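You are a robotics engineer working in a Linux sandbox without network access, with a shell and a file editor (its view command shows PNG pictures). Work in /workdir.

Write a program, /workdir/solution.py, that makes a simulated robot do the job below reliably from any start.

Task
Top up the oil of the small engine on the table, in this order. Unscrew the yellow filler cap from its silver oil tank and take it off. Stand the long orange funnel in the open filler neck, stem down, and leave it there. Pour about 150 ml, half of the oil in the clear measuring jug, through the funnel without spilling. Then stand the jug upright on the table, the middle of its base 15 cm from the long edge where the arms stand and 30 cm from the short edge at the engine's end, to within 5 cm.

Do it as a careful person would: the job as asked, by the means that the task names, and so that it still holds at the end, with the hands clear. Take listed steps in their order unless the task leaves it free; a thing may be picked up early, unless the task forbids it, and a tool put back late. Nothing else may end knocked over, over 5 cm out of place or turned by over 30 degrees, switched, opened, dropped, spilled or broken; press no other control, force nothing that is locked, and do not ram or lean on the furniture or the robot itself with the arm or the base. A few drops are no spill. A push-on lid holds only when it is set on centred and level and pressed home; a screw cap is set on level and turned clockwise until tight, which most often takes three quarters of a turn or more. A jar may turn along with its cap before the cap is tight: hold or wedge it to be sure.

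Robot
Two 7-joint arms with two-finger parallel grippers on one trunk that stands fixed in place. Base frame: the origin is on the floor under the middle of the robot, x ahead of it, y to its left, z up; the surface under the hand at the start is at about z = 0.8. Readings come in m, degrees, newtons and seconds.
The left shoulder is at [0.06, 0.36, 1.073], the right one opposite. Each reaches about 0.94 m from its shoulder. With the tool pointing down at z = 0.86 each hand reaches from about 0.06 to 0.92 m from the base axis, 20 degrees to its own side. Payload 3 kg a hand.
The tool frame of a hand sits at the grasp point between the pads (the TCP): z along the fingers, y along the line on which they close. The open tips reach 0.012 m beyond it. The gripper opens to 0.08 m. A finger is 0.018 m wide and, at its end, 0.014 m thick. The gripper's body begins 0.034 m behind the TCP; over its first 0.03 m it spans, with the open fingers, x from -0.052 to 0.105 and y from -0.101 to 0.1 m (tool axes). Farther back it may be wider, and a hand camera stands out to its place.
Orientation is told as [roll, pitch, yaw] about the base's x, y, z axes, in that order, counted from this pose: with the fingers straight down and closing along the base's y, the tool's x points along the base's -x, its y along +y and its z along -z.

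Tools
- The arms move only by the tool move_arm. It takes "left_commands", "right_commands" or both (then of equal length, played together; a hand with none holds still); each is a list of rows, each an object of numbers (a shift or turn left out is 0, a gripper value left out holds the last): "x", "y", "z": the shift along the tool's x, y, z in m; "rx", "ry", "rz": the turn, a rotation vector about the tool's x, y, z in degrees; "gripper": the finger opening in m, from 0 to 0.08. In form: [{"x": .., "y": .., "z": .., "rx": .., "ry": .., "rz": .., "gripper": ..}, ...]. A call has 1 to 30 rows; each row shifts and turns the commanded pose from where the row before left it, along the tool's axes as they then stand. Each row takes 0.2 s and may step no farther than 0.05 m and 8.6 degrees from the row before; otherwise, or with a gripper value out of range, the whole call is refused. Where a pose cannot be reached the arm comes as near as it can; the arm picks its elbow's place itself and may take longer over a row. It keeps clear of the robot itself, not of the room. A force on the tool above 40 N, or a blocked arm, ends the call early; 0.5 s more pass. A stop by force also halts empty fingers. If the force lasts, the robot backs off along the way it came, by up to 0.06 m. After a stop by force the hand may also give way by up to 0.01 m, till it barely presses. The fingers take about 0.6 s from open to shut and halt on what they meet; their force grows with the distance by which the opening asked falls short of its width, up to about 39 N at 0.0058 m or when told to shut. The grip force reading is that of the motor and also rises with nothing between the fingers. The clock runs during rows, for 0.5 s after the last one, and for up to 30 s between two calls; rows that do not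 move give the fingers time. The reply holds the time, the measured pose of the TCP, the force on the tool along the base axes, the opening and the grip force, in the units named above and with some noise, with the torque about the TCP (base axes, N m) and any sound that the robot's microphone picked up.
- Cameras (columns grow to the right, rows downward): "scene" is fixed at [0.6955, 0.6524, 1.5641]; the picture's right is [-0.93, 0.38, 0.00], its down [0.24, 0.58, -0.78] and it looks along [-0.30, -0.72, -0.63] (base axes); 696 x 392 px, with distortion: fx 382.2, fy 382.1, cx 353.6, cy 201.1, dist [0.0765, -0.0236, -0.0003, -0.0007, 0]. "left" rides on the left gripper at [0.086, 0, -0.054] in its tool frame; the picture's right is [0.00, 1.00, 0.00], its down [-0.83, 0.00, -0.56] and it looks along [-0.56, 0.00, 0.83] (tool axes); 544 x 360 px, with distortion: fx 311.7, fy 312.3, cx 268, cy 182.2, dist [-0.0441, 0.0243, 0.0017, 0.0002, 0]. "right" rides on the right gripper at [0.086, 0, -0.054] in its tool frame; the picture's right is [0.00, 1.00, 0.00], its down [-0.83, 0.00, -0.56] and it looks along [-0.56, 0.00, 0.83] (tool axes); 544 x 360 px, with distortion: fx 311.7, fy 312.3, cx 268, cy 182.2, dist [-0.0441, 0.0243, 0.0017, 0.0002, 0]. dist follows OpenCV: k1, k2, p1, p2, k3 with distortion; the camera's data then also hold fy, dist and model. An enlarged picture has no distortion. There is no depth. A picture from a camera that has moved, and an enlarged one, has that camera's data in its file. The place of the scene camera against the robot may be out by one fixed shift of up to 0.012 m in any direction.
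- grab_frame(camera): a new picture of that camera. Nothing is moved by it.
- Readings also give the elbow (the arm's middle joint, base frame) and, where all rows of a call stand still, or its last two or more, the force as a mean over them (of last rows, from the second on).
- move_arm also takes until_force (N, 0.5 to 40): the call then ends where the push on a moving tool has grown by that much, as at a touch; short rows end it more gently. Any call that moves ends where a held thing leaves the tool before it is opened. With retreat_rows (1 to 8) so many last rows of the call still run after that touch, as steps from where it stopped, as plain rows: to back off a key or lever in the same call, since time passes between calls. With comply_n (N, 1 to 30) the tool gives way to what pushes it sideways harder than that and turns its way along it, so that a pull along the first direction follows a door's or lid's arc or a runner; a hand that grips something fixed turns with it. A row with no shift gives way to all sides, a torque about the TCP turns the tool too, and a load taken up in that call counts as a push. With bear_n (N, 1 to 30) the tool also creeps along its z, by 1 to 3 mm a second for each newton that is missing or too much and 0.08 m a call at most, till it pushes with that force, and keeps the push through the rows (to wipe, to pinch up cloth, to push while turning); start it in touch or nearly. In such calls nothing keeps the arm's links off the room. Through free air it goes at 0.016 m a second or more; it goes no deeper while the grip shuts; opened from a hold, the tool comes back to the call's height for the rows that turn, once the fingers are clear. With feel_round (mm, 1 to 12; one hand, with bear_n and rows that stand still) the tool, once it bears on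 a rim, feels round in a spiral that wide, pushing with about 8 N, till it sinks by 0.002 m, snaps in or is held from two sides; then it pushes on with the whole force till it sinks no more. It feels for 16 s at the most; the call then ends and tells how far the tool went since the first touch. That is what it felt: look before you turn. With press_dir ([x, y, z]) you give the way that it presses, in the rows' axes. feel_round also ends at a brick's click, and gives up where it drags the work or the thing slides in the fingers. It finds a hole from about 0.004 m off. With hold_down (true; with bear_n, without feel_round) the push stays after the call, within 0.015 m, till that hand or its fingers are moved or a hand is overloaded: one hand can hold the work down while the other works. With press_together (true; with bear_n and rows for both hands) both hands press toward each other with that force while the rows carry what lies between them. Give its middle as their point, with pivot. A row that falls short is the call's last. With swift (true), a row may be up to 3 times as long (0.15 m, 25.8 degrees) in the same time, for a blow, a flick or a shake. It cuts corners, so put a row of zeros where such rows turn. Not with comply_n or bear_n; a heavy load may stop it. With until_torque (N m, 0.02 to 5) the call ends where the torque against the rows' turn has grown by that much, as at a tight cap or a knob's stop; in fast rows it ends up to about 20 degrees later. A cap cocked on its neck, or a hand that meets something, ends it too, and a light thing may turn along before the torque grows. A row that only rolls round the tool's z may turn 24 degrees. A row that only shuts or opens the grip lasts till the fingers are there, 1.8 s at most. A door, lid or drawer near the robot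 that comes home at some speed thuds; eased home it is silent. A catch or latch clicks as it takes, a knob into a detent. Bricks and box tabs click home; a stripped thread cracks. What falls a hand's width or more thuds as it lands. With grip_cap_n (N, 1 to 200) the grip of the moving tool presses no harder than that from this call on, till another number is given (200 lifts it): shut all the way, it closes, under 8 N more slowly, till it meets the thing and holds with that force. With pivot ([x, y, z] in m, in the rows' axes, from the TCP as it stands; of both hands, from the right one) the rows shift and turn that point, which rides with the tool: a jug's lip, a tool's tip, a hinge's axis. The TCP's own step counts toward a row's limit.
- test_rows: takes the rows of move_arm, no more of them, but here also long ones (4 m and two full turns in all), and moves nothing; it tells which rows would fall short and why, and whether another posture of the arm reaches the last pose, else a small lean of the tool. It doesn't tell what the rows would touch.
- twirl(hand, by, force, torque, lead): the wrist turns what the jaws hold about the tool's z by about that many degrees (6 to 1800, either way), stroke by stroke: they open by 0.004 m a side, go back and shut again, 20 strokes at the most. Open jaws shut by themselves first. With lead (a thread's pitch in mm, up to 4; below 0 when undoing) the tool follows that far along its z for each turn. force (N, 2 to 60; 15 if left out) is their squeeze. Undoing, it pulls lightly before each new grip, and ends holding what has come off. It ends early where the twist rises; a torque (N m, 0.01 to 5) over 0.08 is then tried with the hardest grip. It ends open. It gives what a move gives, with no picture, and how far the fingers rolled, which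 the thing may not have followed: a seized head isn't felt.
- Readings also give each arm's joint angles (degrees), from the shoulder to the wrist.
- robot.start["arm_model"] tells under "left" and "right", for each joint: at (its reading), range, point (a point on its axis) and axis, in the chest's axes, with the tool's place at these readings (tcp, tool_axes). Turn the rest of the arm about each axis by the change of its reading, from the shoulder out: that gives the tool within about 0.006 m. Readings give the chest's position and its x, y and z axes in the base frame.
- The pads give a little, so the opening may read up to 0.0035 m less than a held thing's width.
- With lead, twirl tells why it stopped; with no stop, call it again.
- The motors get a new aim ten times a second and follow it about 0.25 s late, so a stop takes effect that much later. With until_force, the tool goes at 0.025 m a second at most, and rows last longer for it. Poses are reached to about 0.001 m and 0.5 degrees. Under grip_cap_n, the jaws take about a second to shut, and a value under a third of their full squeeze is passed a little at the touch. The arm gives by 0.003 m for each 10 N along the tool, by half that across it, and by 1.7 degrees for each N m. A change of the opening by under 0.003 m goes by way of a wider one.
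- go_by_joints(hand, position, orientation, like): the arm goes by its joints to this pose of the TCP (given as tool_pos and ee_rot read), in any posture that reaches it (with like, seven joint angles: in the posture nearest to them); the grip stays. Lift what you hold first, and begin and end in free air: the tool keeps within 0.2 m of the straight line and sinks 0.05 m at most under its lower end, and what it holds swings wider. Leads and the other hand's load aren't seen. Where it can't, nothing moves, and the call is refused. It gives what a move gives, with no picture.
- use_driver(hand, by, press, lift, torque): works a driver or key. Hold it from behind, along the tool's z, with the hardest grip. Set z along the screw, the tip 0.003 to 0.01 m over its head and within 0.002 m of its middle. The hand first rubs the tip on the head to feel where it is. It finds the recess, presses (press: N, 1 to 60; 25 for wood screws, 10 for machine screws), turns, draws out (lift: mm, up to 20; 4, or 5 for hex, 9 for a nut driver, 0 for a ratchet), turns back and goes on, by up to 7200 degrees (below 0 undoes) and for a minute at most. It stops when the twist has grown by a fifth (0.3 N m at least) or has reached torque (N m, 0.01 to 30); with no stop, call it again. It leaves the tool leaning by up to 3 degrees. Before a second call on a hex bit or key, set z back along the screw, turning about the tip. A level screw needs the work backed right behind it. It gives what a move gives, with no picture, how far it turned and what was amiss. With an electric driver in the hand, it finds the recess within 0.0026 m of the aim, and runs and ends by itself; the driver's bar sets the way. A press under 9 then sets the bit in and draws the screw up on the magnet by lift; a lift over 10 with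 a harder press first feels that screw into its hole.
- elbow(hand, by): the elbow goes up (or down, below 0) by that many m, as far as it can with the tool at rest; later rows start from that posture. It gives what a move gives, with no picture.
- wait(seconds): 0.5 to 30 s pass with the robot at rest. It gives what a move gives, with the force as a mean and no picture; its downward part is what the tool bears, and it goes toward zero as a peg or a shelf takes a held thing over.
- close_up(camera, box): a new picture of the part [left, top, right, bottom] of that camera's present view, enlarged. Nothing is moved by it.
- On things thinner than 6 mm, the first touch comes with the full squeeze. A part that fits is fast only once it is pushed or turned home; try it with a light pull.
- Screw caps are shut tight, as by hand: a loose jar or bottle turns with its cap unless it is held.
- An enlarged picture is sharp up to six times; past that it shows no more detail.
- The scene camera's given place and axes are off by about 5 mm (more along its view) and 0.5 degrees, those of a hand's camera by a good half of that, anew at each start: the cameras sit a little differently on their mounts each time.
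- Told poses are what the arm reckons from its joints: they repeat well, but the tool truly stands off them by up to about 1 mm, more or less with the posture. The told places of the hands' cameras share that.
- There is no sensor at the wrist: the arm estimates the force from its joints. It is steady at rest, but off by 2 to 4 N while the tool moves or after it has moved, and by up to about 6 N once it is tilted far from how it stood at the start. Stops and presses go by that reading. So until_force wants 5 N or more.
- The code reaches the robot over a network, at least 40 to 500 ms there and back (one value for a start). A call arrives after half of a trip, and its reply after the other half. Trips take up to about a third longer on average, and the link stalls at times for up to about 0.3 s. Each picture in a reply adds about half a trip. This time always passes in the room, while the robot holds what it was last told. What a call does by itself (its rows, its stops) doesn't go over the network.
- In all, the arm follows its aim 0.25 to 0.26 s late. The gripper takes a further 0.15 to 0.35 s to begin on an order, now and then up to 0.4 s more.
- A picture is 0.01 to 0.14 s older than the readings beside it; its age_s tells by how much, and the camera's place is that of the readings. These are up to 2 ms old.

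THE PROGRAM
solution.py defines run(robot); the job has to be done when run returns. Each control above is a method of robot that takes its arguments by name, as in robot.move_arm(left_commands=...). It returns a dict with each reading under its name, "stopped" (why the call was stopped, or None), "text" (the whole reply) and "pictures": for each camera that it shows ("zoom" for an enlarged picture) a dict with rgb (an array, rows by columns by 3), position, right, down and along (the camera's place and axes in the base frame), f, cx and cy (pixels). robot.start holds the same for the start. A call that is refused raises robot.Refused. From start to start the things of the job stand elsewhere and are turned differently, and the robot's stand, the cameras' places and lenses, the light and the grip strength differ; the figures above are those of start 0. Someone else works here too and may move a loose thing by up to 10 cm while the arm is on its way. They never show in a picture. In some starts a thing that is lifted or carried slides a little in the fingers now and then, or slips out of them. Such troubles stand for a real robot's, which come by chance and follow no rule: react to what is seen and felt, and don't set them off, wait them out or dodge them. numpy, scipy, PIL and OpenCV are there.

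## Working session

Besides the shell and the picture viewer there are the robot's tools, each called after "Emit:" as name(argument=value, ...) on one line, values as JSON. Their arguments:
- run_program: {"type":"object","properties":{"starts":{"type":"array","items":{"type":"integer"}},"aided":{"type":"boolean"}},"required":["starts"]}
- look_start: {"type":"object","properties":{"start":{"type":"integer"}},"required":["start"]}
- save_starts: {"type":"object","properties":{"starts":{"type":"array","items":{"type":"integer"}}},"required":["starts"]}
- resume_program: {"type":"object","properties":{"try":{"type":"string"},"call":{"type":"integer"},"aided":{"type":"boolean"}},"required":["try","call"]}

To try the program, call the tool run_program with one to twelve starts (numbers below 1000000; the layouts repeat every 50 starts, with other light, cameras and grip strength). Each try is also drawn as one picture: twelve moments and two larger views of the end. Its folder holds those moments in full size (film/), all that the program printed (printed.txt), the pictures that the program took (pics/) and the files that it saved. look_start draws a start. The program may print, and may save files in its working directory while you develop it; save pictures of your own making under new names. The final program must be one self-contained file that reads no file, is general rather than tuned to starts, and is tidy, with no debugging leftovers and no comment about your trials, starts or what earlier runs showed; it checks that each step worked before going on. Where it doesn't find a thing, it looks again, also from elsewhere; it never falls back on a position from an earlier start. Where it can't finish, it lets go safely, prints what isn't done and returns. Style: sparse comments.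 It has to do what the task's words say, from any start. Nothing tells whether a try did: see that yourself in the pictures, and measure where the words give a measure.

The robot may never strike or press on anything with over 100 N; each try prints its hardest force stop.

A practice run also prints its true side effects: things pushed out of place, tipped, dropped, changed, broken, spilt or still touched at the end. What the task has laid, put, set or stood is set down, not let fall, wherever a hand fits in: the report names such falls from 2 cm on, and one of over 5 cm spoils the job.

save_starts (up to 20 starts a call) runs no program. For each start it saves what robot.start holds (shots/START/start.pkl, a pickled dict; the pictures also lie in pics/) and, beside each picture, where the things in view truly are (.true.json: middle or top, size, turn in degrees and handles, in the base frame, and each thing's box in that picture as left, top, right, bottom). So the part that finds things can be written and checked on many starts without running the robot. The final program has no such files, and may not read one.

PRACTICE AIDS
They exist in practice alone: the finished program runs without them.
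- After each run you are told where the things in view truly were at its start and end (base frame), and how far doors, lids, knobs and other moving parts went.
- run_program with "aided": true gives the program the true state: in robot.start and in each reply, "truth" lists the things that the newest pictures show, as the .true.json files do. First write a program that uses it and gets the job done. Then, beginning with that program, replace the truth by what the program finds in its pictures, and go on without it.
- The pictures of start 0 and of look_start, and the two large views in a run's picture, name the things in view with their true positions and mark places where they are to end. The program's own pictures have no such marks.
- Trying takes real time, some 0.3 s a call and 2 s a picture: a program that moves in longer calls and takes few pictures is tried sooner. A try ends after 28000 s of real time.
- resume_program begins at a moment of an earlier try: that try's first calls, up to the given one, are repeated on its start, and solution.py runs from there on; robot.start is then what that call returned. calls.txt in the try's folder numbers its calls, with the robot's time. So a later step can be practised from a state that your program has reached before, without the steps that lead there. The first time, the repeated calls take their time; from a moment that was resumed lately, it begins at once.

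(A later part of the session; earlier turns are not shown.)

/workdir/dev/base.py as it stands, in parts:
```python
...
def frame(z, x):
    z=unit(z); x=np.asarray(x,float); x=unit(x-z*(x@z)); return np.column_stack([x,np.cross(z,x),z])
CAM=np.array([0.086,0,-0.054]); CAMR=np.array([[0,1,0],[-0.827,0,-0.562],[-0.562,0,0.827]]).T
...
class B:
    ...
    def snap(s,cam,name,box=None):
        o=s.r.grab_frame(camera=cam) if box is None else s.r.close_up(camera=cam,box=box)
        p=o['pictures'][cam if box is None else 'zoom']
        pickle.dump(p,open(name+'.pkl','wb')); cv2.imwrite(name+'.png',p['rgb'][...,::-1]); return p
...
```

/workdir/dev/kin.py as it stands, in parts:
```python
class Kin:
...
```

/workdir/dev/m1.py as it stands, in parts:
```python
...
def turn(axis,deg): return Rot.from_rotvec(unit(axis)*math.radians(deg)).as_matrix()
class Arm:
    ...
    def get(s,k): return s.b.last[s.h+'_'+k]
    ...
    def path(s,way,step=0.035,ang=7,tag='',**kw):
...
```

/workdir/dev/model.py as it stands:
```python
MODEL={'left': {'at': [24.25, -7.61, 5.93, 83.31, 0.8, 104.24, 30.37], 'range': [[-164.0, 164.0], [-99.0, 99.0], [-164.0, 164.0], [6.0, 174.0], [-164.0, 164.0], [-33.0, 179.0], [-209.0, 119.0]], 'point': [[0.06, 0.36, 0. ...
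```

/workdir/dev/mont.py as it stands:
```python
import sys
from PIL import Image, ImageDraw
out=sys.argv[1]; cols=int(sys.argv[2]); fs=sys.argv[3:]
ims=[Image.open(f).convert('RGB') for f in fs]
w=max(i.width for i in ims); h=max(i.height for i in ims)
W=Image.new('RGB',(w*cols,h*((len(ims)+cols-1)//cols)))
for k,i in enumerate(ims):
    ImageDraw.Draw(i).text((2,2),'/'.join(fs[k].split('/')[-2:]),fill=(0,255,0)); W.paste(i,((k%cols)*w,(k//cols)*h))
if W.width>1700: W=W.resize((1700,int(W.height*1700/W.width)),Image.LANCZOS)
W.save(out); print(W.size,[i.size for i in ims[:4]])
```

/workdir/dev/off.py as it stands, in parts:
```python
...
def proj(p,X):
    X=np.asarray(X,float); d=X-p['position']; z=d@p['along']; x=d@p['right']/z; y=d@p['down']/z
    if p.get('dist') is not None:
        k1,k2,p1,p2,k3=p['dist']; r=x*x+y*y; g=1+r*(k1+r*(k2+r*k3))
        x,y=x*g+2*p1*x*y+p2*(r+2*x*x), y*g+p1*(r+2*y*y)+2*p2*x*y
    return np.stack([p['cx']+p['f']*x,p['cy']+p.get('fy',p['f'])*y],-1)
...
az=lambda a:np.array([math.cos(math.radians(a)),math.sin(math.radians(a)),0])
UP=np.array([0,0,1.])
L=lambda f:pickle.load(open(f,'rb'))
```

View /workdir/runs/009_start0/film.png

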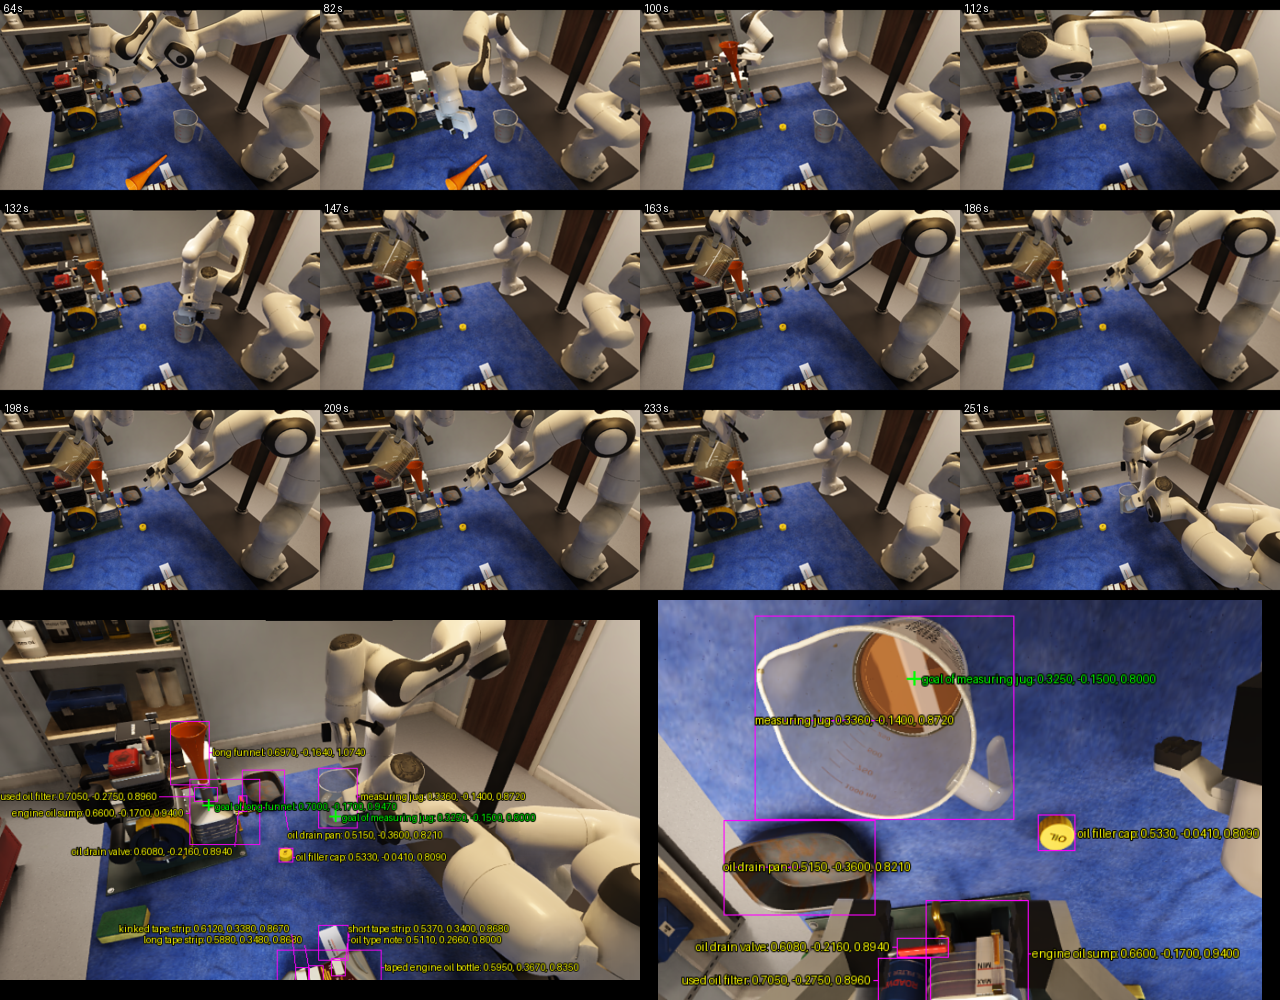

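```bash
cd /workdir; cat runs/009_start0/printed.txt | cut -c1-260; R=runs/009_start0; python dev/mont.py view/a.png 3 $R/g50.png $R/gend1.png $R/lev.png $R/p0.png $R/p63.png $R/p1r.png $R/j0.png $R/j2.png $R/j4.png
```

```text
124.8  right [ 0.548  -0.2438  1.2325] [-0.3 -0.1 -0.1] 0.2 [2.3, -26.7, -3.5, 145.1, 106.5, 59.5, -123.2] [2.1, 1.0, 0.4] [0.0, -0.23, 0.21] 0.0699 
goq right [0.2862 0.1264 1.0076] [ 0.0001 -0.0002 -0.0003] want [-32. -41.  89. 123.  43.  65. -26.] got [-31.7, -39.3, 89.4, 123.1, 40.7, 63.8, -25.0] None 128.3
129.5 grip 0.0348 0.0 [-0.   0.3 -0.3] [1.5, -1.4, 2.0] 
131.5  right [0.2903 0.1246 0.9281] [-0.   0.2  0.1] 0.1 [-39.9, -41.0, 101.8, 126.0, 46.7, 54.7, -28.1] [1.0, -0.7, 1.2] [0.1, -0.01, 0.05] 0.0348 
132.9 grip 0.0029 38.7 [-0.1  0.6  0.3] [1.0, 0.8, 1.1] 
135.1  right [0.2899 0.1243 1.0284] [-0.4 -0.1  0.4] 0.3 [-30.6, -37.7, 86.9, 121.9, 38.5, 65.7, -24.4] [0.2, -1.6, -4.8] [0.33, -0.01, -0.01] 0.0029 
   JUG {'name': 'measuring jug', 'centre': [0.332, 0.109, 0.972], 'size': [0.173, 0.12, 0.145], 'yaw': 118.0, 'tilt': 1, 'foot_top_z': [0.898, 1.046], 'handles': [[0.294, 0.18, 0.981]]}
139.2  right [0.4145 0.0355 1.1334] [-0.3  0.7  0.4] 0.4 [-49.1, -46.7, 75.2, 109.6, 41.8, 88.4, 31.7] [1.3, 0.0, -3.8] [0.25, -0.11, -0.06] 0.0029 
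   JUG {'name': 'measuring jug', 'centre': [0.41, -0.009, 1.078], 'size': [0.173, 0.12, 0.145], 'yaw': 41.0, 'tilt': 1, 'foot_top_z': [1.004, 1.152], 'handles': [[0.47, 0.044, 1.086]]}
147.0  right [ 0.7506 -0.0777  1.3211] [-0.2  1.5  0.2] 0.2 [-105.1, -32.6, 101.5, 78.9, 66.5, 59.8, 7.5] [2.9, -2.2, -2.6] [0.1, 0.35, 0.26] 0.0029 
   JUG {'name': 'measuring jug', 'centre': [0.784, -0.085, 1.258], 'size': [0.173, 0.12, 0.145], 'yaw': 39.0, 'tilt': 50, 'foot_top_z': [1.142, 1.373], 'handles': [[0.82, -0.056, 1.324]]}
goq left [ 0.4744 -0.1057  1.0554] [-0. -0. -0.] want [ 78.   5. -28. 126. -79.  27. 105.] got [69.0, 4.2, -18.9, 125.7, -79.6, 28.0, 104.6] None 150.4
g50 None 
153.3 th56 right [ 0.7442 -0.0843  1.3054] [-0.3  1.3  0.5] 0.5 [-99.0, -28.8, 100.5, 87.8, 71.3, 51.4, 0.2] [1.2, -2.1, -4.7] [0.17, 0.1, 0.22] 0.0029 
g56_0 None 
g56_1 None 
g56_2 None 
nt angles: [-99.1, -28.8, 100.6, 87.8, 71.3, 51.4, 0.2] | right_elbow: [0.166, -0.209, 1.343] | chest position: [0.0002, 0.0, 1.0729] | chest axes: [[1.0, 0.0, -0.0001], [0.0, 1.0, 0.0], [0.0001, 0.0, 1.0]]
   JUG {'name': 'measuring jug', 'centre': [0.782, -0.086, 1.245], 'size': [0.173, 0.12, 0.145], 'yaw': 38.0, 'tilt': 56, 'foot_top_z': [1.129, 1.36], 'handles': [[0.813, -0.063, 1.315]]}
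165.0 th59 right [ 0.7415 -0.0879  1.3098] [0.4 1.1 0.8] 0.4 [-96.6, -27.8, 98.8, 90.0, 74.8, 49.2, -3.0] [2.2, -1.0, -4.2] [-0.05, 0.21, 0.17] 0.0029 
g59_0 None 
g59_1 None 
g59_2 None 
t angles: [-96.6, -27.8, 98.8, 90.0, 74.8, 49.2, -3.1] | right_elbow: [0.1591, -0.212, 1.347] | chest position: [0.0002, 0.0, 1.0729] | chest axes: [[1.0, 0.0, -0.0001], [0.0, 1.0, 0.0], [0.0001, 0.0, 1.0]]
   JUG {'name': 'measuring jug', 'centre': [0.781, -0.087, 1.251], 'size': [0.173, 0.12, 0.145], 'yaw': 38.0, 'tilt': 59, 'foot_top_z': [1.136, 1.365], 'handles': [[0.81, -0.067, 1.323]]}
176.3 th61 right [ 0.7392 -0.0906  1.3124] [0.5 0.7 0.7] 0.5 [-95.1, -26.5, 98.4, 91.5, 76.1, 47.4, -4.9] [2.2, -0.8, -1.2] [-0.05, 0.36, 0.22] 0.0029 
g61_0 None 
g61_1 None 
g61_2 None 
nt angles: [-95.1, -26.5, 98.4, 91.5, 76.1, 47.4, -4.9] | right_elbow: [0.155, -0.2161, 1.35] | chest position: [0.0002, 0.0, 1.0729] | chest axes: [[1.0, 0.0, -0.0001], [0.0, 1.0, 0.0], [0.0001, 0.0, 1.0]]
   JUG {'name': 'measuring jug', 'centre': [0.78, -0.089, 1.254], 'size': [0.173, 0.12, 0.145], 'yaw': 37.0, 'tilt': 61, 'foot_top_z': [1.14, 1.368], 'handles': [[0.807, -0.07, 1.328]]}
187.5 th63 right [ 0.7367 -0.0927  1.3144] [0.4 1.  0.3] 0.4 [-93.5, -25.0, 98.0, 93.0, 77.8, 45.3, -7.1] [0.4, -0.9, -3.0] [0.0, 0.13, 0.04] 0.0029 
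g63_0 None 
g63_1 None 
g63_2 None 
t angles: [-93.5, -25.0, 98.0, 93.0, 77.8, 45.3, -7.2] | right_elbow: [0.15, -0.2209, 1.3539] | chest position: [0.0002, 0.0, 1.0729] | chest axes: [[1.0, 0.0, -0.0001], [0.0, 1.0, 0.0], [0.0001, 0.0, 1.0]]
   JUG {'name': 'measuring jug', 'centre': [0.779, -0.089, 1.258], 'size': [0.173, 0.12, 0.145], 'yaw': 37.0, 'tilt': 63, 'foot_top_z': [1.144, 1.371], 'handles': [[0.804, -0.072, 1.332]]}
198.8 th65 right [ 0.7345 -0.0952  1.3171] [0.7 1.  0.6] 0.4 [-92.1, -23.7, 97.6, 94.2, 79.3, 43.6, -9.2] [0.4, -1.4, -2.0] [-0.1, 0.14, 0.16] 0.0029 
g65_0 None 
g65_1 None 
g65_2 None 
 angles: [-91.8, -23.5, 97.5, 94.5, 79.7, 43.1, -9.8] | right_elbow: [0.1458, -0.2269, 1.359] | chest position: [0.0002, 0.0, 1.0729] | chest axes: [[1.0, 0.0, -0.0001], [0.0, 1.0, 0.0], [0.0001, 0.0, 1.0]]
   JUG {'name': 'measuring jug', 'centre': [0.778, -0.09, 1.262], 'size': [0.173, 0.12, 0.145], 'yaw': 36.0, 'tilt': 66, 'foot_top_z': [1.15, 1.374], 'handles': [[0.801, -0.075, 1.338]]}
210.1 th66.5 right [ 0.7326 -0.0969  1.3196] [0.7 1.2 1.4] 0.4 [-90.9, -22.5, 97.2, 95.2, 80.7, 42.1, -11.3] [0.6, -0.7, -2.9] [0.02, -0.01, 0.02] 0.0029 
g66.5_0 None 
g66.5_1 None 
g66.5_2 None 
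ngles: [-90.9, -22.5, 97.2, 95.2, 80.7, 42.1, -11.3] | right_elbow: [0.1439, -0.2311, 1.3611] | chest position: [0.0002, 0.0, 1.0729] | chest axes: [[1.0, 0.0, -0.0001], [0.0, 1.0, 0.0], [0.0001, 0.0, 1.0]]
   JUG {'name': 'measuring jug', 'centre': [0.778, -0.091, 1.265], 'size': [0.173, 0.12, 0.145], 'yaw': 36.0, 'tilt': 67, 'foot_top_z': [1.154, 1.376], 'handles': [[0.799, -0.077, 1.342]]}
222.5  right [ 0.7531 -0.0769  1.3143] [0.3 0.4 1.5] 0.5 [-106.3, -34.3, 101.2, 77.7, 67.2, 61.9, 7.7] [-1.0, -1.7, -3.5] [-0.03, -0.14, 0.07] 0.0029 
gend0 None 
gend1 None 
233.2  left [0.2989 0.5497 1.2998] [-1.1 -0.3 -0.2] 0.3 [52.7, -71.6, -33.2, 117.5, -38.7, 123.6, 16.9] [0.6, 0.1, 1.3] [-0.08, -0.04, -0.01] 0.08 
238.4  right [0.4151 0.0357 1.1346] [0.3 0.9 1.6] 0.6 [-48.5, -45.6, 75.2, 109.8, 41.1, 87.5, 32.0] [0.6, 0.3, -1.8] [0.17, -0.11, 0.02] 0.0029 
   JUG {'name': 'measuring jug', 'centre': [0.411, -0.009, 1.079], 'size': [0.173, 0.12, 0.145], 'yaw': 42.0, 'tilt': 1, 'foot_top_z': [1.004, 1.153], 'handles': [[0.471, 0.045, 1.088]]}
241.8  right [ 0.3403 -0.0956  0.9493] [ 0.7 -0.2  1.3] 0.1 [-30.0, -53.7, 75.2, 150.4, 55.4, 66.6, 18.0] [2.5, -1.0, -0.9] [0.23, 0.18, -0.06] 0.0029 
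244.4  right [ 0.3405 -0.0948  0.928 ] [ 0.9  0.6 10. ] 0.1 [-31.8, -52.1, 79.2, 150.8, 57.4, 63.5, 17.6] [-0.4, 0.8, -0.7] [0.12, -0.25, 0.0] 0.0029 stopped in row 10 (right hand): the force on the tool changed by as much as was asked; the commanded pose now 
245.8 grip 0.0348 0.1 [0. 0. 0.] [-0.5, 1.3, 0.7] 
248.2  right [ 0.3405 -0.095   1.0783] [ 0.  -0.2  0.3] 0.2 [-26.5, -56.9, 57.3, 141.0, 42.2, 83.3, 21.2] [1.6, 1.0, 2.5] [-0.06, 0.01, -0.03] 0.0348 
   JUG {'name': 'measuring jug', 'centre': [0.336, -0.14, 0.872], 'size': [0.173, 0.12, 0.145], 'yaw': 41.0, 'tilt': 0, 'foot_top_z': [0.8, 0.945], 'handles': [[0.396, -0.087, 0.88]]}
goq left [0.3244 0.0183 0.9525] [-0.0006 -0.0002 -0.0002] want [119. -77. -89. 156. -87.  45.   6.] got [119.0, -73.4, -89.2, 156.0, -86.2, 41.8, 6.2] None 251.2
(1632, 1080) [(544, 358), (544, 358), (544, 358), (544, 360)]
```

View /workdir/view/a.png

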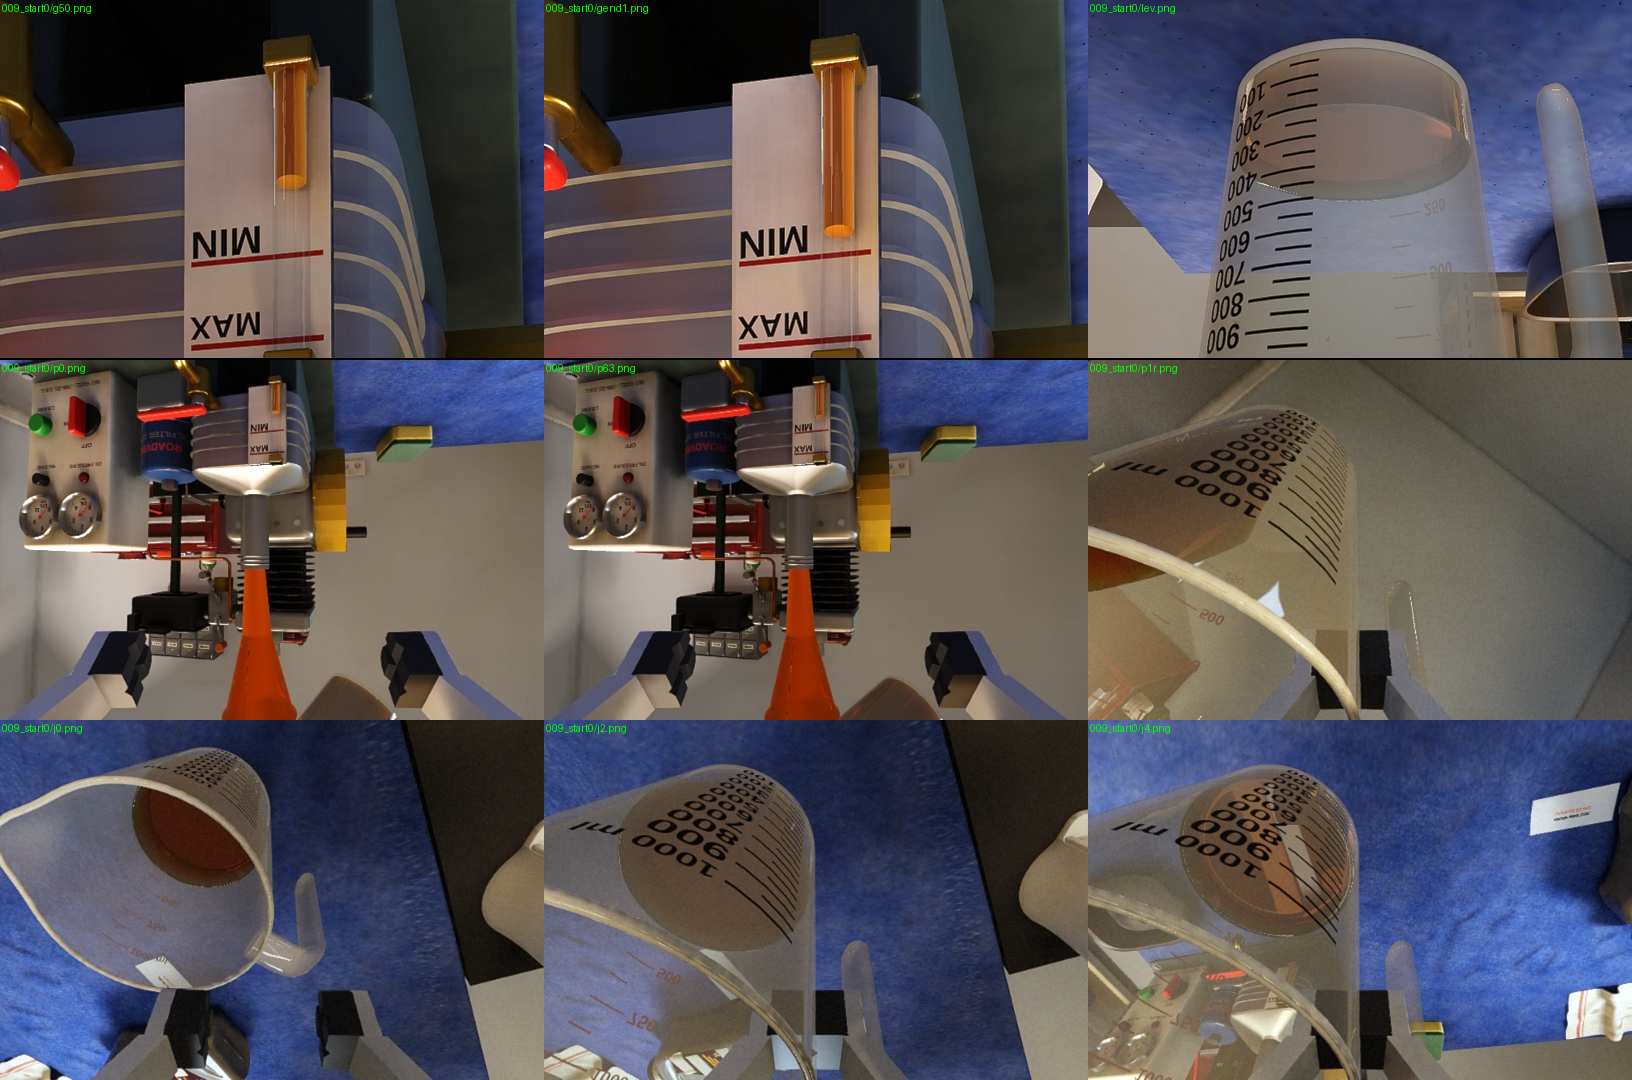

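```bash
cd /workdir; cat > /tmp/a.py <<'E'
exec(open('/workdir/dev/off.py').read())
import glob
R='runs/009_start0/'
p=L(R+'lev.pkl'); print({k:v for k,v in p.items() if k!='rgb'})
ax=np.array([0.336,-0.14,0.8])-0.0155*az(41)
im=p['rgb'][...,::-1].copy(); im=cv2.resize(im,None,fx=2.5,fy=2.5,interpolation=cv2.INTER_CUBIC)
for z,c in((0.0,(0,0,255)),(0.0225,(0,255,0)),(0.029,(255,0,0)),(0.145,(0,0,255))):
    r=0.0485+0.009*z/0.143 if z else 0.0505
    for a in range(0,360,4):
        u=proj(p,ax+r*az(a)+z*UP); cv2.circle(im,(int((u[0]+.5)*2.5),int((u[1]+.5)*2.5)),1,c,-1)
cv2.imwrite('view/a.png',im)
names=['g50']+['g%s_%d'%(t,i) for t in (56,59,61,63,65,66.5) for i in range(3)]+['gend0','gend1']
for n in names:
    p=L(R+n+'.pkl'); h=cv2.cvtColor(p['rgb'],cv2.COLOR_RGB2HSV)
    col=h[80:300,285:300].astype(float); s=col[...,1].mean(1); k=np.where(s>150)[0].max()+80
    f=(s[k-80]-150)/(s[k-80]-s[k-79]); v=k+f
    d=p['along']+p['right']*(292-p['cx'])/p['f']+p['down']*(v-p['cy'])/p['f']
    X=p['position']+d*(0.637-p['position'][0])/d[0]
    print(n,round(v,1),X)
E
python /tmp/a.py; cat shots/0/pics/*scene*.true.json | head -c 3500
```

```text
{'position': array([0.3239, 0.1211, 0.95  ]), 'right': array([1.    , 0.0004, 0.004 ]), 'down': array([-0.0036, -0.3796,  0.9251]), 'along': array([ 0.0019, -0.9251, -0.3796]), 'f': 693.6, 'cx': 267.4, 'cy': 184.5, 'age_s': 0.036}
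g50 257.0 [ 0.637  -0.1335  0.9068]
g56_0 257.1 [ 0.637  -0.1351  0.9068]
g56_1 257.2 [ 0.637  -0.1351  0.9068]
g56_2 257.1 [ 0.637  -0.1351  0.9069]
g59_0 257.2 [ 0.637  -0.1351  0.9069]
g59_1 257.2 [ 0.637  -0.1351  0.9068]
g59_2 257.2 [ 0.637  -0.1351  0.9068]
g61_0 256.7 [ 0.637  -0.1342  0.9068]
g61_1 256.7 [ 0.637  -0.1342  0.9069]
g61_2 256.7 [ 0.637  -0.1342  0.9068]
g63_0 256.6 [ 0.637  -0.1345  0.9068]
g63_1 256.8 [ 0.637  -0.1344  0.9068]
g63_2 256.9 [ 0.637  -0.1344  0.9068]
g65_0 256.9 [ 0.637  -0.1344  0.9068]
g65_1 256.8 [ 0.637  -0.1344  0.9068]
g65_2 256.9 [ 0.637  -0.1344  0.9069]
g66.5_0 257.0 [ 0.637  -0.1343  0.9069]
g66.5_1 256.9 [ 0.637  -0.1343  0.9069]
g66.5_2 257.0 [ 0.637  -0.1343  0.9069]
gend0 256.8 [ 0.637  -0.1342  0.9069]
gend1 257.0 [ 0.637  -0.1344  0.9069]
{"time_s": 0.0, "things": [{"name": "engine oil sump", "centre": [0.66, -0.17, 0.94], "size": [0.112, 0.192, 0.175], "yaw": -90.0, "tilt": 0, "foot_top_z": [0.852, 1.027], "box": [206, 183, 282, 244]}, {"name": "long funnel", "centre": [0.584, 0.243, 0.824], "size": [0.092, 0.08, 0.242], "yaw": 118.0, "tilt": 81, "foot_top_z": [0.766, 0.882], "box": [273, 315, 363, 402]}, {"name": "oil filler neck", "top": [0.7, -0.17, 0.947], "size": [0.022, 0.022], "yaw": -90.0}, {"name": "measuring jug", "centre": [0.332, 0.111, 0.872], "size": [0.173, 0.12, 0.145], "yaw": 122.0, "tilt": 0, "foot_top_z": [0.8, 0.945], "handles": [[0.29, 0.18, 0.88]], "box": [377, 216, 444, 290]}, {"name": "table front strip", "top": [0.305, 0.35, 0.8], "size": [1.24, 0.23], "yaw": -90.0}, {"name": "air filter latch", "centre": [0.788, -0.378, 1.131], "handles": [[0.785, -0.378, 1.134]], "moves": "turns", "axis": [0.0, 0.0, -1.0], "pivot": [0.785, -0.378, 1.121], "now": 0.0, "shut_open": [0.0, 90.0], "box": [156, 100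, 172, 111]}, {"name": "oil filler cap", "centre": [0.7, -0.17, 1.021], "size": [0.039, 0.039, 0.018], "yaw": -90.0, "tilt": 0, "foot_top_z": [1.012, 1.03], "box": [212, 171, 231, 186]}, {"name": "throttle lever", "centre": [0.798, -0.247, 1.127], "handles": [[0.792, -0.243, 1.136]], "moves": "turns", "axis": [1.0, 0.0, 0.0], "pivot": [0.809, -0.256, 1.102], "now": -0.0, "shut_open": [0.0, 40.0], "box": [157, 125, 168, 134]}, {"name": "sooty spark plug", "centre": [0.799, -0.17, 1.15], "size": [0.018, 0.018, 0.072], "yaw": -90.0, "tilt": 0, "foot_top_z": [1.114, 1.186], "box": [152, 123, 167, 151]}, {"name": "air filter lid", "centre": [0.831, -0.338, 1.118], "handles": [[0.778, -0.338, 1.119]], "moves": "turns", "axis": [0.0, 1.0, 0.0], "pivot": [0.877, -0.338, 1.116], "now": -0.0, "shut_open": [0.0, 105.0], "box": [124, 108, 174, 135]}, {"name": "choke lever", "centre": [0.798, -0.265, 1.047], "handles": [[0.792, -0.269, 1.038]], "moves": "turns", "axis": [-1.0, 0.0, 0.0], "pivot": [0.809, -0.256, 1.072], "now": -0.0, "shut_open": [0.0, 40.0]}, {"name": "release button", "centre": [0.653, -0.405, 0.928], "handles": [[0.646, -0.405, 0.928]], "moves": "slides", "axis": [1.0, 0.0, 0.0], "now": -0.0, "shut_open": [0.0, 0.004]}, {"name": "oil drain valve", "centre": [0.608, -0.216, 0.894], "handles": [[0.608, -0.234, 0.894]], "moves": "turns", "axis": [0.0, 0.0, -1.0], "pivot": [0.608, -0.194, 0.884], "now": 0.0, "shut_open": [0.0, 90.0], "box": [259, 191, 268, 208]}, {"name": "used oil filter", "centre": [0.705, -0.275, 0.896], "size": [0.067, 0.067, 0.076], "yaw": -90.0, "tilt": 0, "foot_top_z": [0.858, 0.934], "box": [211, 182, 236, 197]}, {"name": "battery master switch", "centre": [0.649, -0.351, 0.865], "handles": [[0.644, -0.351, 0.864]], "moves": "turns", "axis": [1.0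, 0.0, 0.0], "pivot": [0.658, -0.351, 0.864], "now": 0.0, "shut_open": [0.0, 90.0], "box": [238, 178, 248, 191]}]}
```

View /workdir/view/a.png

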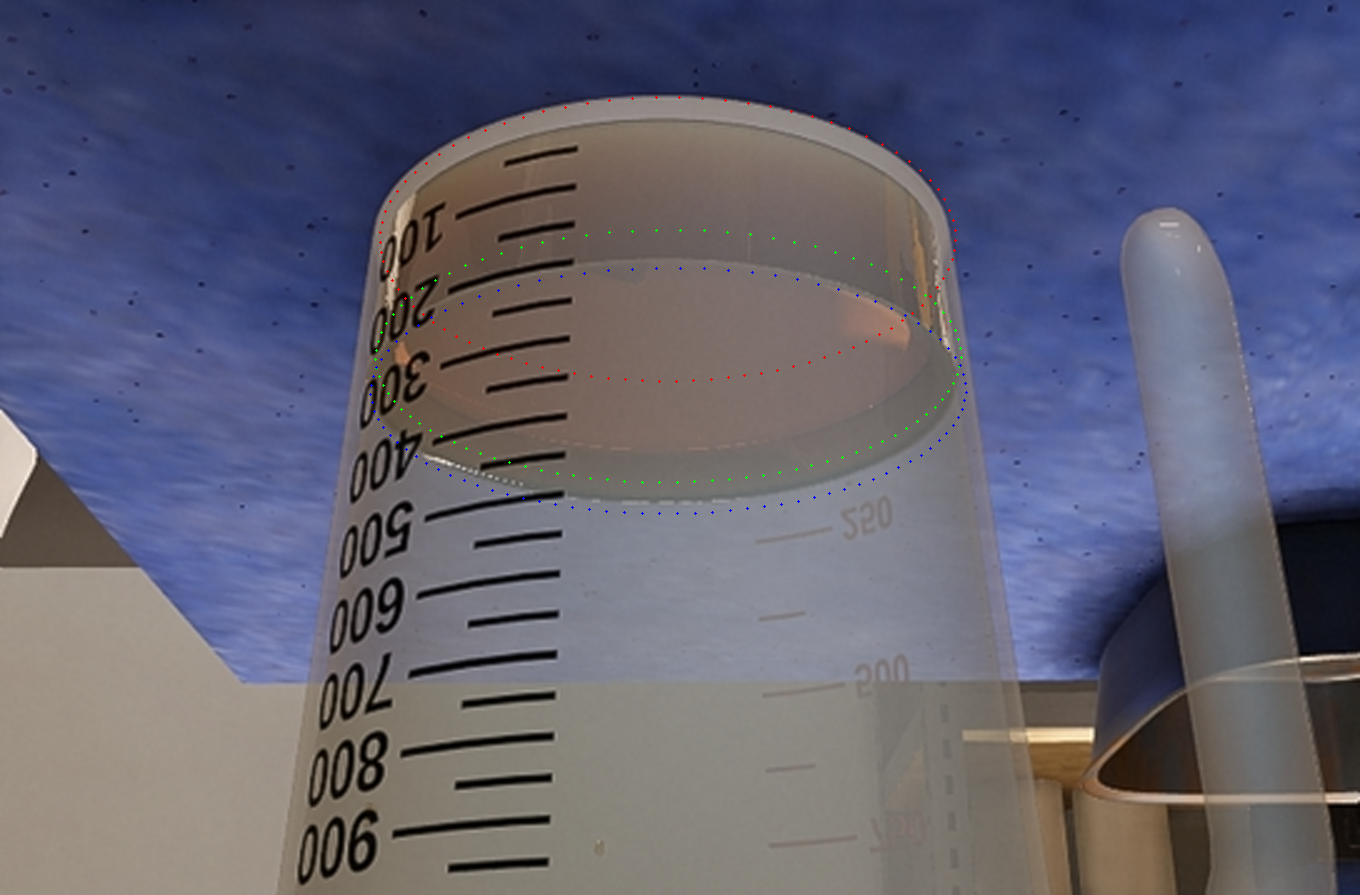

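```bash
cd /workdir; cat > /tmp/a.py <<'E'
exec(open('/workdir/dev/off.py').read())
import glob
R='runs/009_start0/'
p=L(R+'lev.pkl')
ax=np.array([0.336,-0.14,0.8])-0.0155*az(41)
def hit(u,v,r0,far=False):
    u=u/2.5-.5; v=v/2.5-.5
    d=p['along']+p['right']*(u-p['cx'])/p['f']+p['down']*(v-p['cy'])/p['f']; o=p['position']-ax
    z=0.03
    for i in range(4):
        r=r0+0.009*z/0.143
        a=d[:2]@d[:2]; b=o[:2]@d[:2]; c=o[:2]@o[:2]-r*r; t=(-b+(1 if far else -1)*np.sqrt(b*b-a*c))/a; z=(o+t*d)[2]
    return z
for ml,(u,v) in {50:(575,150),100:(575,187),150:(573,225),200:(572,262),250:(570,300),300:(568,339),400:(566,416),500:(562,495),700:(556,654),900:(549,819)}.items(): print(ml,hit(u,v,0.0507))
print('base',hit(670,96,0.0505),'floor',hit(670,120,0.0485),'near',hit(670,258,0.0485),'far',hit(670,499,0.0485,True))
names=['g50']+['g%s_%d'%(t,i) for t in (56,59,61,63,65,66.5) for i in range(3)]+['gend0','gend1']
for n in names:
    p=L(R+n+'.pkl'); h=cv2.cvtColor(p['rgb'],cv2.COLOR_RGB2HSV)
    col=h[80:246,287:300].astype(float); s=col[...,1].mean(1); k=np.where(s>150)[0].max()+80
    f=(s[k-80]-150)/(s[k-80]-s[k-79]); v=k+f
    d=p['along']+p['right']*(292-p['cx'])/p['f']+p['down']*(v-p['cy'])/p['f']
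    X=p['position']+d*(0.637-p['position'][0])/d[0]
    print(n,round(v,1),X)
E
python /tmp/a.py; cat runs/009_start0/calls.txt | sed -n 100,175p | cut -c1-150
```

```text
50 0.008399388152196458
100 0.015080955133189189
150 0.021734133172162717
200 0.028092314207074448
250 0.034456142476978785
300 0.040844257887538885
400 0.05308125103383467
500 0.06505896834735132
700 0.08767796428830882
900 0.1092111480117972
base -0.0002982202410138912 floor 0.0027604993336356187 near 0.027286638993691534 far 0.02595494810551048
g50 189.0 [ 0.637  -0.1335  0.8913]
g56_0 188.0 [ 0.637  -0.1351  0.891 ]
g56_1 188.1 [ 0.637  -0.1351  0.891 ]
g56_2 188.0 [ 0.637  -0.1351  0.8911]
g59_0 188.2 [ 0.637  -0.1351  0.8911]
g59_1 188.1 [ 0.637  -0.1351  0.891 ]
g59_2 188.1 [ 0.637  -0.1351  0.891 ]
g61_0 188.5 [ 0.637  -0.1342  0.8912]
g61_1 191.6 [ 0.637  -0.1342  0.892 ]
g61_2 194.7 [ 0.637  -0.1342  0.8926]
g63_0 196.3 [ 0.637  -0.1345  0.893 ]
g63_1 204.6 [ 0.637  -0.1344  0.8949]
g63_2 208.3 [ 0.637  -0.1344  0.8957]
g65_0 212.4 [ 0.637  -0.1344  0.8967]
g65_1 220.2 [ 0.637  -0.1344  0.8985]
g65_2 225.0 [ 0.637  -0.1344  0.8996]
g66.5_0 228.3 [ 0.637  -0.1343  0.9003]
g66.5_1 232.7 [ 0.637  -0.1343  0.9013]
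g66.5_2 235.2 [ 0.637  -0.1343  0.9019]
gend0 237.4 [ 0.637  -0.1342  0.9025]
gend1 237.7 [ 0.637  -0.1344  0.9025]
100 147.1 s grab_frame
101 150.4 s go_by_joints
102 150.6 s grab_frame
103 150.7 s grab_frame
104 150.9 s close_up
105 153.3 s move_arm
106 153.4 s close_up
107 156.6 s wait
108 156.7 s grab_frame
109 156.8 s close_up
110 160.0 s wait
111 160.1 s close_up
112 163.2 s wait
113 163.3 s grab_frame
114 165.0 s move_arm
115 165.1 s close_up
116 168.3 s wait
117 168.3 s grab_frame
118 168.5 s close_up
119 171.7 s wait
120 171.8 s close_up
121 174.9 s wait
122 175.0 s grab_frame
123 176.3 s move_arm
124 176.4 s close_up
125 179.5 s wait
126 179.6 s grab_frame
127 179.8 s close_up
128 182.9 s wait
129 183.0 s close_up
130 186.2 s wait
131 186.3 s grab_frame
132 187.5 s move_arm
133 187.6 s close_up
134 190.8 s wait
135 190.9 s grab_frame
136 191.0 s close_up
137 194.2 s wait
138 194.3 s close_up
139 197.4 s wait
140 197.5 s grab_frame
141 198.8 s move_arm
142 198.9 s close_up
143 202.1 s wait
144 202.2 s grab_frame
145 202.3 s close_up
146 205.5 s wait
147 205.6 s close_up
148 208.7 s wait
149 208.8 s grab_frame
150 210.1 s move_arm
151 210.2 s close_up
152 213.3 s wait
153 213.4 s grab_frame
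154 213.6 s close_up
155 216.8 s wait
156 216.9 s close_up
157 220.0 s wait
158 220.1 s grab_frame
159 220.2 s grab_frame
160 222.5 s move_arm
161 222.6 s close_up
162 228.3 s wait
163 228.4 s close_up
164 233.2 s move_arm
165 238.4 s move_arm
166 238.5 s grab_frame
167 238.7 s grab_frame
168 241.8 s move_arm
169 244.4 s move_arm
170 245.8 s move_arm
171 245.9 s grab_frame
172 248.2 s move_arm
173 248.3 s grab_frame
174 251.2 s go_by_joints
175 251.2 s close_up
```

```bash
cd /workdir; cat > /tmp/a.py <<'E'
exec(open('/workdir/dev/off.py').read())
import json,glob
from scipy.optimize import least_squares
for s in range(30):
    T={}
    for f in glob.glob(f'shots/{s}/pics/*.true.json'):
        for t in json.load(open(f))['things']: T[t['name']]=t
    c=T.get('oil filler cap',{}).get('centre'); j=T.get('measuring jug',{}); f=T.get('long funnel',{})
    print(s,c,j.get('centre'),j.get('yaw'),f.get('centre'),f.get('yaw'))
z=np.linspace(0.002,0.145,300); r=0.0485+0.009*z/0.143
def vol(th,lip=0.070):
    # liquid where u>u0(z), u toward spout
    u0=lip-(0.145-z)/np.tan(np.radians(th)); c=np.clip(u0/r,-1,1)
    return ((r*r*(np.arccos(c)-c*np.sqrt(1-c*c))).sum()*(z[1]-z[0]))*1e6
for lip in (0.0575,0.065,0.07): print(lip,[(t,round(vol(t,lip))) for t in range(52,80,2)])
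tt=[165,176.4,179.8,183,187.6,191,194.3,198.9,202.3,205.6,210.2,213.6,216.9,222.6,228.4]
px=np.array([188.1,188.5,191.6,194.7,196.3,204.6,208.3,212.4,220.2,225,228.3,232.7,235.2,237.4,237.7]); ml=(px-188.1)*111/49.6
kt=[160,175.2,175.8,186.4,187,197.7,198.3,209,209.6,220.4,222]; ka=[59,59,61,61,63,63,65,65,66.5,66.5,48]
ths=np.arange(40,85,.25); VV=np.array([vol(t) for t in ths])
def sim(x):
    V=300; F=0; G=[]; ts=np.arange(160,230,0.05)
    for t in ts:
        e=max(0,V-np.interp(np.interp(t,kt,ka)+x[0],ths,VV)*x[4]); q=x[1]*(e/30)**x[2]; V-=q*.05; F+=(q-F/max(x[3],0.06))*.05; G.append(300-V-F)
    return np.interp(tt,ts,G)
for n in (1.5,2,2.5,3):
    o=least_squares(lambda x:sim([x[0],x[1],n,x[2],1])-ml,[0,5,.5]); print(n,o.x,np.round(o.fun,1))
E
python /tmp/a.py
```

```text
0 [0.7, -0.17, 1.021] [0.332, 0.111, 0.872] 122.0 [0.584, 0.243, 0.824] 118.0
1 [0.7, -0.32, 1.021] [0.382, -0.237, 0.872] -100.0 [0.584, 0.093, 0.824] 118.0
2 [0.7, -0.17, 1.021] [0.312, 0.028, 0.872] -124.0 [0.584, 0.243, 0.824] 118.0
3 [0.8, -0.17, 1.021] [0.485, -0.012, 0.872] 145.0 [0.684, 0.242, 0.824] 118.0
4 [0.7, -0.17, 1.021] [0.291, 0.218, 0.872] -145.0 [0.584, 0.243, 0.824] 118.0
5 [0.7, -0.32, 1.021] [0.401, -0.218, 0.872] -139.0 [0.584, 0.093, 0.824] 118.0
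6 [0.7, -0.32, 1.021] [0.426, -0.161, 0.872] 32.0 [0.584, 0.093, 0.824] 118.0
7 [0.7, -0.27, 1.021] [0.302, -0.074, 0.872] -93.0 [0.584, 0.143, 0.824] 118.0
8 [0.75, -0.22, 1.021] [0.359, -0.013, 0.872] -129.0 [0.634, 0.193, 0.824] 118.0
9 [0.75, -0.22, 1.021] [0.409, -0.019, 0.872] 156.0 [0.634, 0.192, 0.824] 118.0
10 [0.7, -0.27, 1.021] [0.25, -0.016, 0.872] 164.0 [0.584, 0.143, 0.824] 118.0
11 [0.75, -0.27, 1.021] [0.312, -0.038, 0.872] 94.0 [0.634, 0.142, 0.824] 118.0
12 [0.7, -0.07, 1.021] [0.333, 0.055, 0.872] -15.0 [0.584, 0.343, 0.824] 118.0
13 [0.7, -0.17, 1.021] [0.319, 0.227, 0.872] 26.0 [0.584, 0.243, 0.824] 118.0
14 [0.7, -0.22, 1.021] [0.29, 0.031, 0.872] 122.0 [0.584, 0.193, 0.824] 118.0
15 [0.75, -0.22, 1.021] [0.357, 0.016, 0.872] -32.0 [0.634, 0.192, 0.824] 118.0
16 [0.7, -0.27, 1.021] [0.297, -0.105, 0.872] 144.0 [0.584, 0.143, 0.824] 118.0
17 [0.7, -0.32, 1.021] [0.267, -0.131, 0.872] -108.0 [0.584, 0.093, 0.824] 118.0
18 None [0.399, 0.102, 0.872] 72.0 [0.634, 0.093, 0.824] 118.0
19 [0.7, -0.32, 1.021] [0.425, -0.197, 0.872] 116.0 [0.584, 0.093, 0.824] 118.0
20 [0.75, -0.27, 1.021] [0.398, -0.118, 0.872] 105.0 [0.634, 0.143, 0.824] 118.0
21 [0.75, -0.22, 1.021] [0.375, 0.131, 0.872] -158.0 [0.634, 0.193, 0.824] 118.0
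22 [0.75, -0.22, 1.021] [0.445, -0.102, 0.872] -159.0 [0.634, 0.193, 0.824] 118.0
23 [0.75, -0.27, 1.021] [0.462, -0.227, 0.872] -73.0 [0.634, 0.142, 0.824] 118.0
24 [0.7, -0.32, 1.021] [0.378, -0.156, 0.872] -142.0 [0.584, 0.093, 0.824] 118.0
25 None [0.303, -0.091, 0.872] 46.0 [0.634, 0.092, 0.824] 118.0
26 [0.7, -0.17, 1.021] [0.312, 0.067, 0.872] -101.0 [0.584, 0.243, 0.824] 118.0
27 None [0.252, 0.033, 0.872] -17.0 [0.584, 0.093, 0.824] 118.0
28 [0.7, -0.27, 1.021] [0.314, -0.095, 0.872] 148.0 [0.584, 0.143, 0.824] 118.0
29 [0.75, -0.22, 1.021] [0.406, 0.097, 0.872] 94.0 [0.634, 0.193, 0.824] 118.0
0.0575 [(52, 589), (54, 544), (56, 497), (58, 450), (60, 404), (62, 359), (64, 316), (66, 275), (68, 236), (70, 199), (72, 164), (74, 132), (76, 102), (78, 74)]
0.065 [(52, 505), (54, 456), (56, 408), (58, 361), (60, 316), (62, 273), (64, 232), (66, 194), (68, 158), (70, 125), (72, 95), (74, 69), (76, 45), (78, 26)]
0.07 [(52, 450), (54, 401), (56, 353), (58, 307), (60, 263), (62, 222), (64, 184), (66, 148), (68, 116), (70, 87), (72, 61), (74, 39), (76, 22), (78, 9)]
1.5 [-0.7048  1.404  -1.4834] [ 0.   1.   0.8 -1.2  3.5 -3.  -2.6 -0.2 -4.  -5.1 -0.9  0.6  3.1  4.9  4.2]
2 [-0.5133  0.9594 -0.974 ] [ 0.1  1.1  0.6 -1.8  2.9 -2.8 -2.6 -0.1 -3.  -4.4 -0.6  1.   3.1  4.2  3.6]
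2.5 [-0.2843  0.5972 -0.6149] [ 0.2  1.3  0.5 -2.2  2.7 -2.4 -2.4  0.2 -2.2 -4.  -0.6  1.1  2.8  3.5  2.9]
3 [-0.048   0.3477 -0.3498] [ 0.2  1.3  0.4 -2.4  2.7 -2.  -2.2  0.6 -1.6 -3.7 -0.6  1.   2.4  2.9  2.2]/tmp/a.py:23: RuntimeWarning: overflow encountered in scalar power
  e=max(0,V-np.interp(np.interp(t,kt,ka)+x[0],ths,VV)*x[4]); q=x[1]*(e/30)**x[2]; V-=q*.05; F+=(q-F/max(x[3],0.06))*.05; G.append(300-V-F)
/tmp/a.py:23: RuntimeWarning: invalid value encountered in scalar subtract
  e=max(0,V-np.interp(np.interp(t,kt,ka)+x[0],ths,VV)*x[4]); q=x[1]*(e/30)**x[2]; V-=q*.05; F+=(q-F/max(x[3],0.06))*.05; G.append(300-V-F)
```

```bash
cd /workdir; cat > dev/e8.py <<'E'
def run(robot):
    b=B(robot); b.K={h:Kin(MODEL[h],np.array([0,0,1.073])) for h in MODEL}; Rr=Arm(b,'right'); Lf=Arm(b,'left')
    cap=np.array([0.7,-0.17,1.021]); c=cap*[1,1,0]
    yaw=122; ax=np.array([0.332,0.111,0.8])-0.0155*az(yaw); beta=30
    e=az(yaw+beta); R=frame(-UP,np.cross(UP,e)); R=turn(np.cross(UP,e),3.4)@R; g=ax+0.0565*e+0.128*UP
    a=45; d0=az(yaw); lip0=ax-0.071*d0+0.145*UP
    def pose(lip,a,th):
        T=turn(np.cross(UP,-az(a)),th)@turn(UP,a-yaw); return np.asarray(lip)+T@(g-lip0),T@R
    top=c+[0,0,1.215]; lip=top+0.01*az(a)
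    Rr.cmd=pose(top+[0,0,0.025]+0.01*az(a),a,50)
    def gauge(n):
        q,Q=Lf.pose(); eye=q+Q@CAM; v=(Q@CAMR).T@(np.array([0.637,-0.14,0.9])-eye); u=np.array([268,182])+311*v[:2]/v[2]
        o=robot.close_up(camera='left',box=[int(u[0]-68),int(u[1]-45),int(u[0]+68),int(u[1]+45)]); p=o['pictures']['zoom']; p['t']=b.last['time']
        pickle.dump(p,open('g%.2f.pkl'%p['t'],'wb'))
    def hold(n,s=0.5):
        for i in range(n): gauge(0); b.last=robot.wait(seconds=s)
    def tilt(ths): Rr.path([pose(lip,a,t) for t in ths],step=0.04,ang=8,tag=str(ths))
    tilt([52]); gauge(0)
    tilt([57,62,67]); hold(2); b.snap('left','s1',[182,240,362,360]); b.snap('right','s1r'); hold(3); tilt([62,57,52]); hold(3)
    tilt([59,66,73]); hold(2); b.snap('left','s2'); hold(2); tilt([66,59,52]); hold(3)
    tilt([59,66,73,78,83,88,92]); hold(5,1.2); tilt([84,76,68,60,52]); hold(2,1)
    b.snap('right','endr')
E
cat dev/base.py dev/kin.py dev/model.py dev/m1.py dev/e8.py > solution.py
```

```text
(no output)
```

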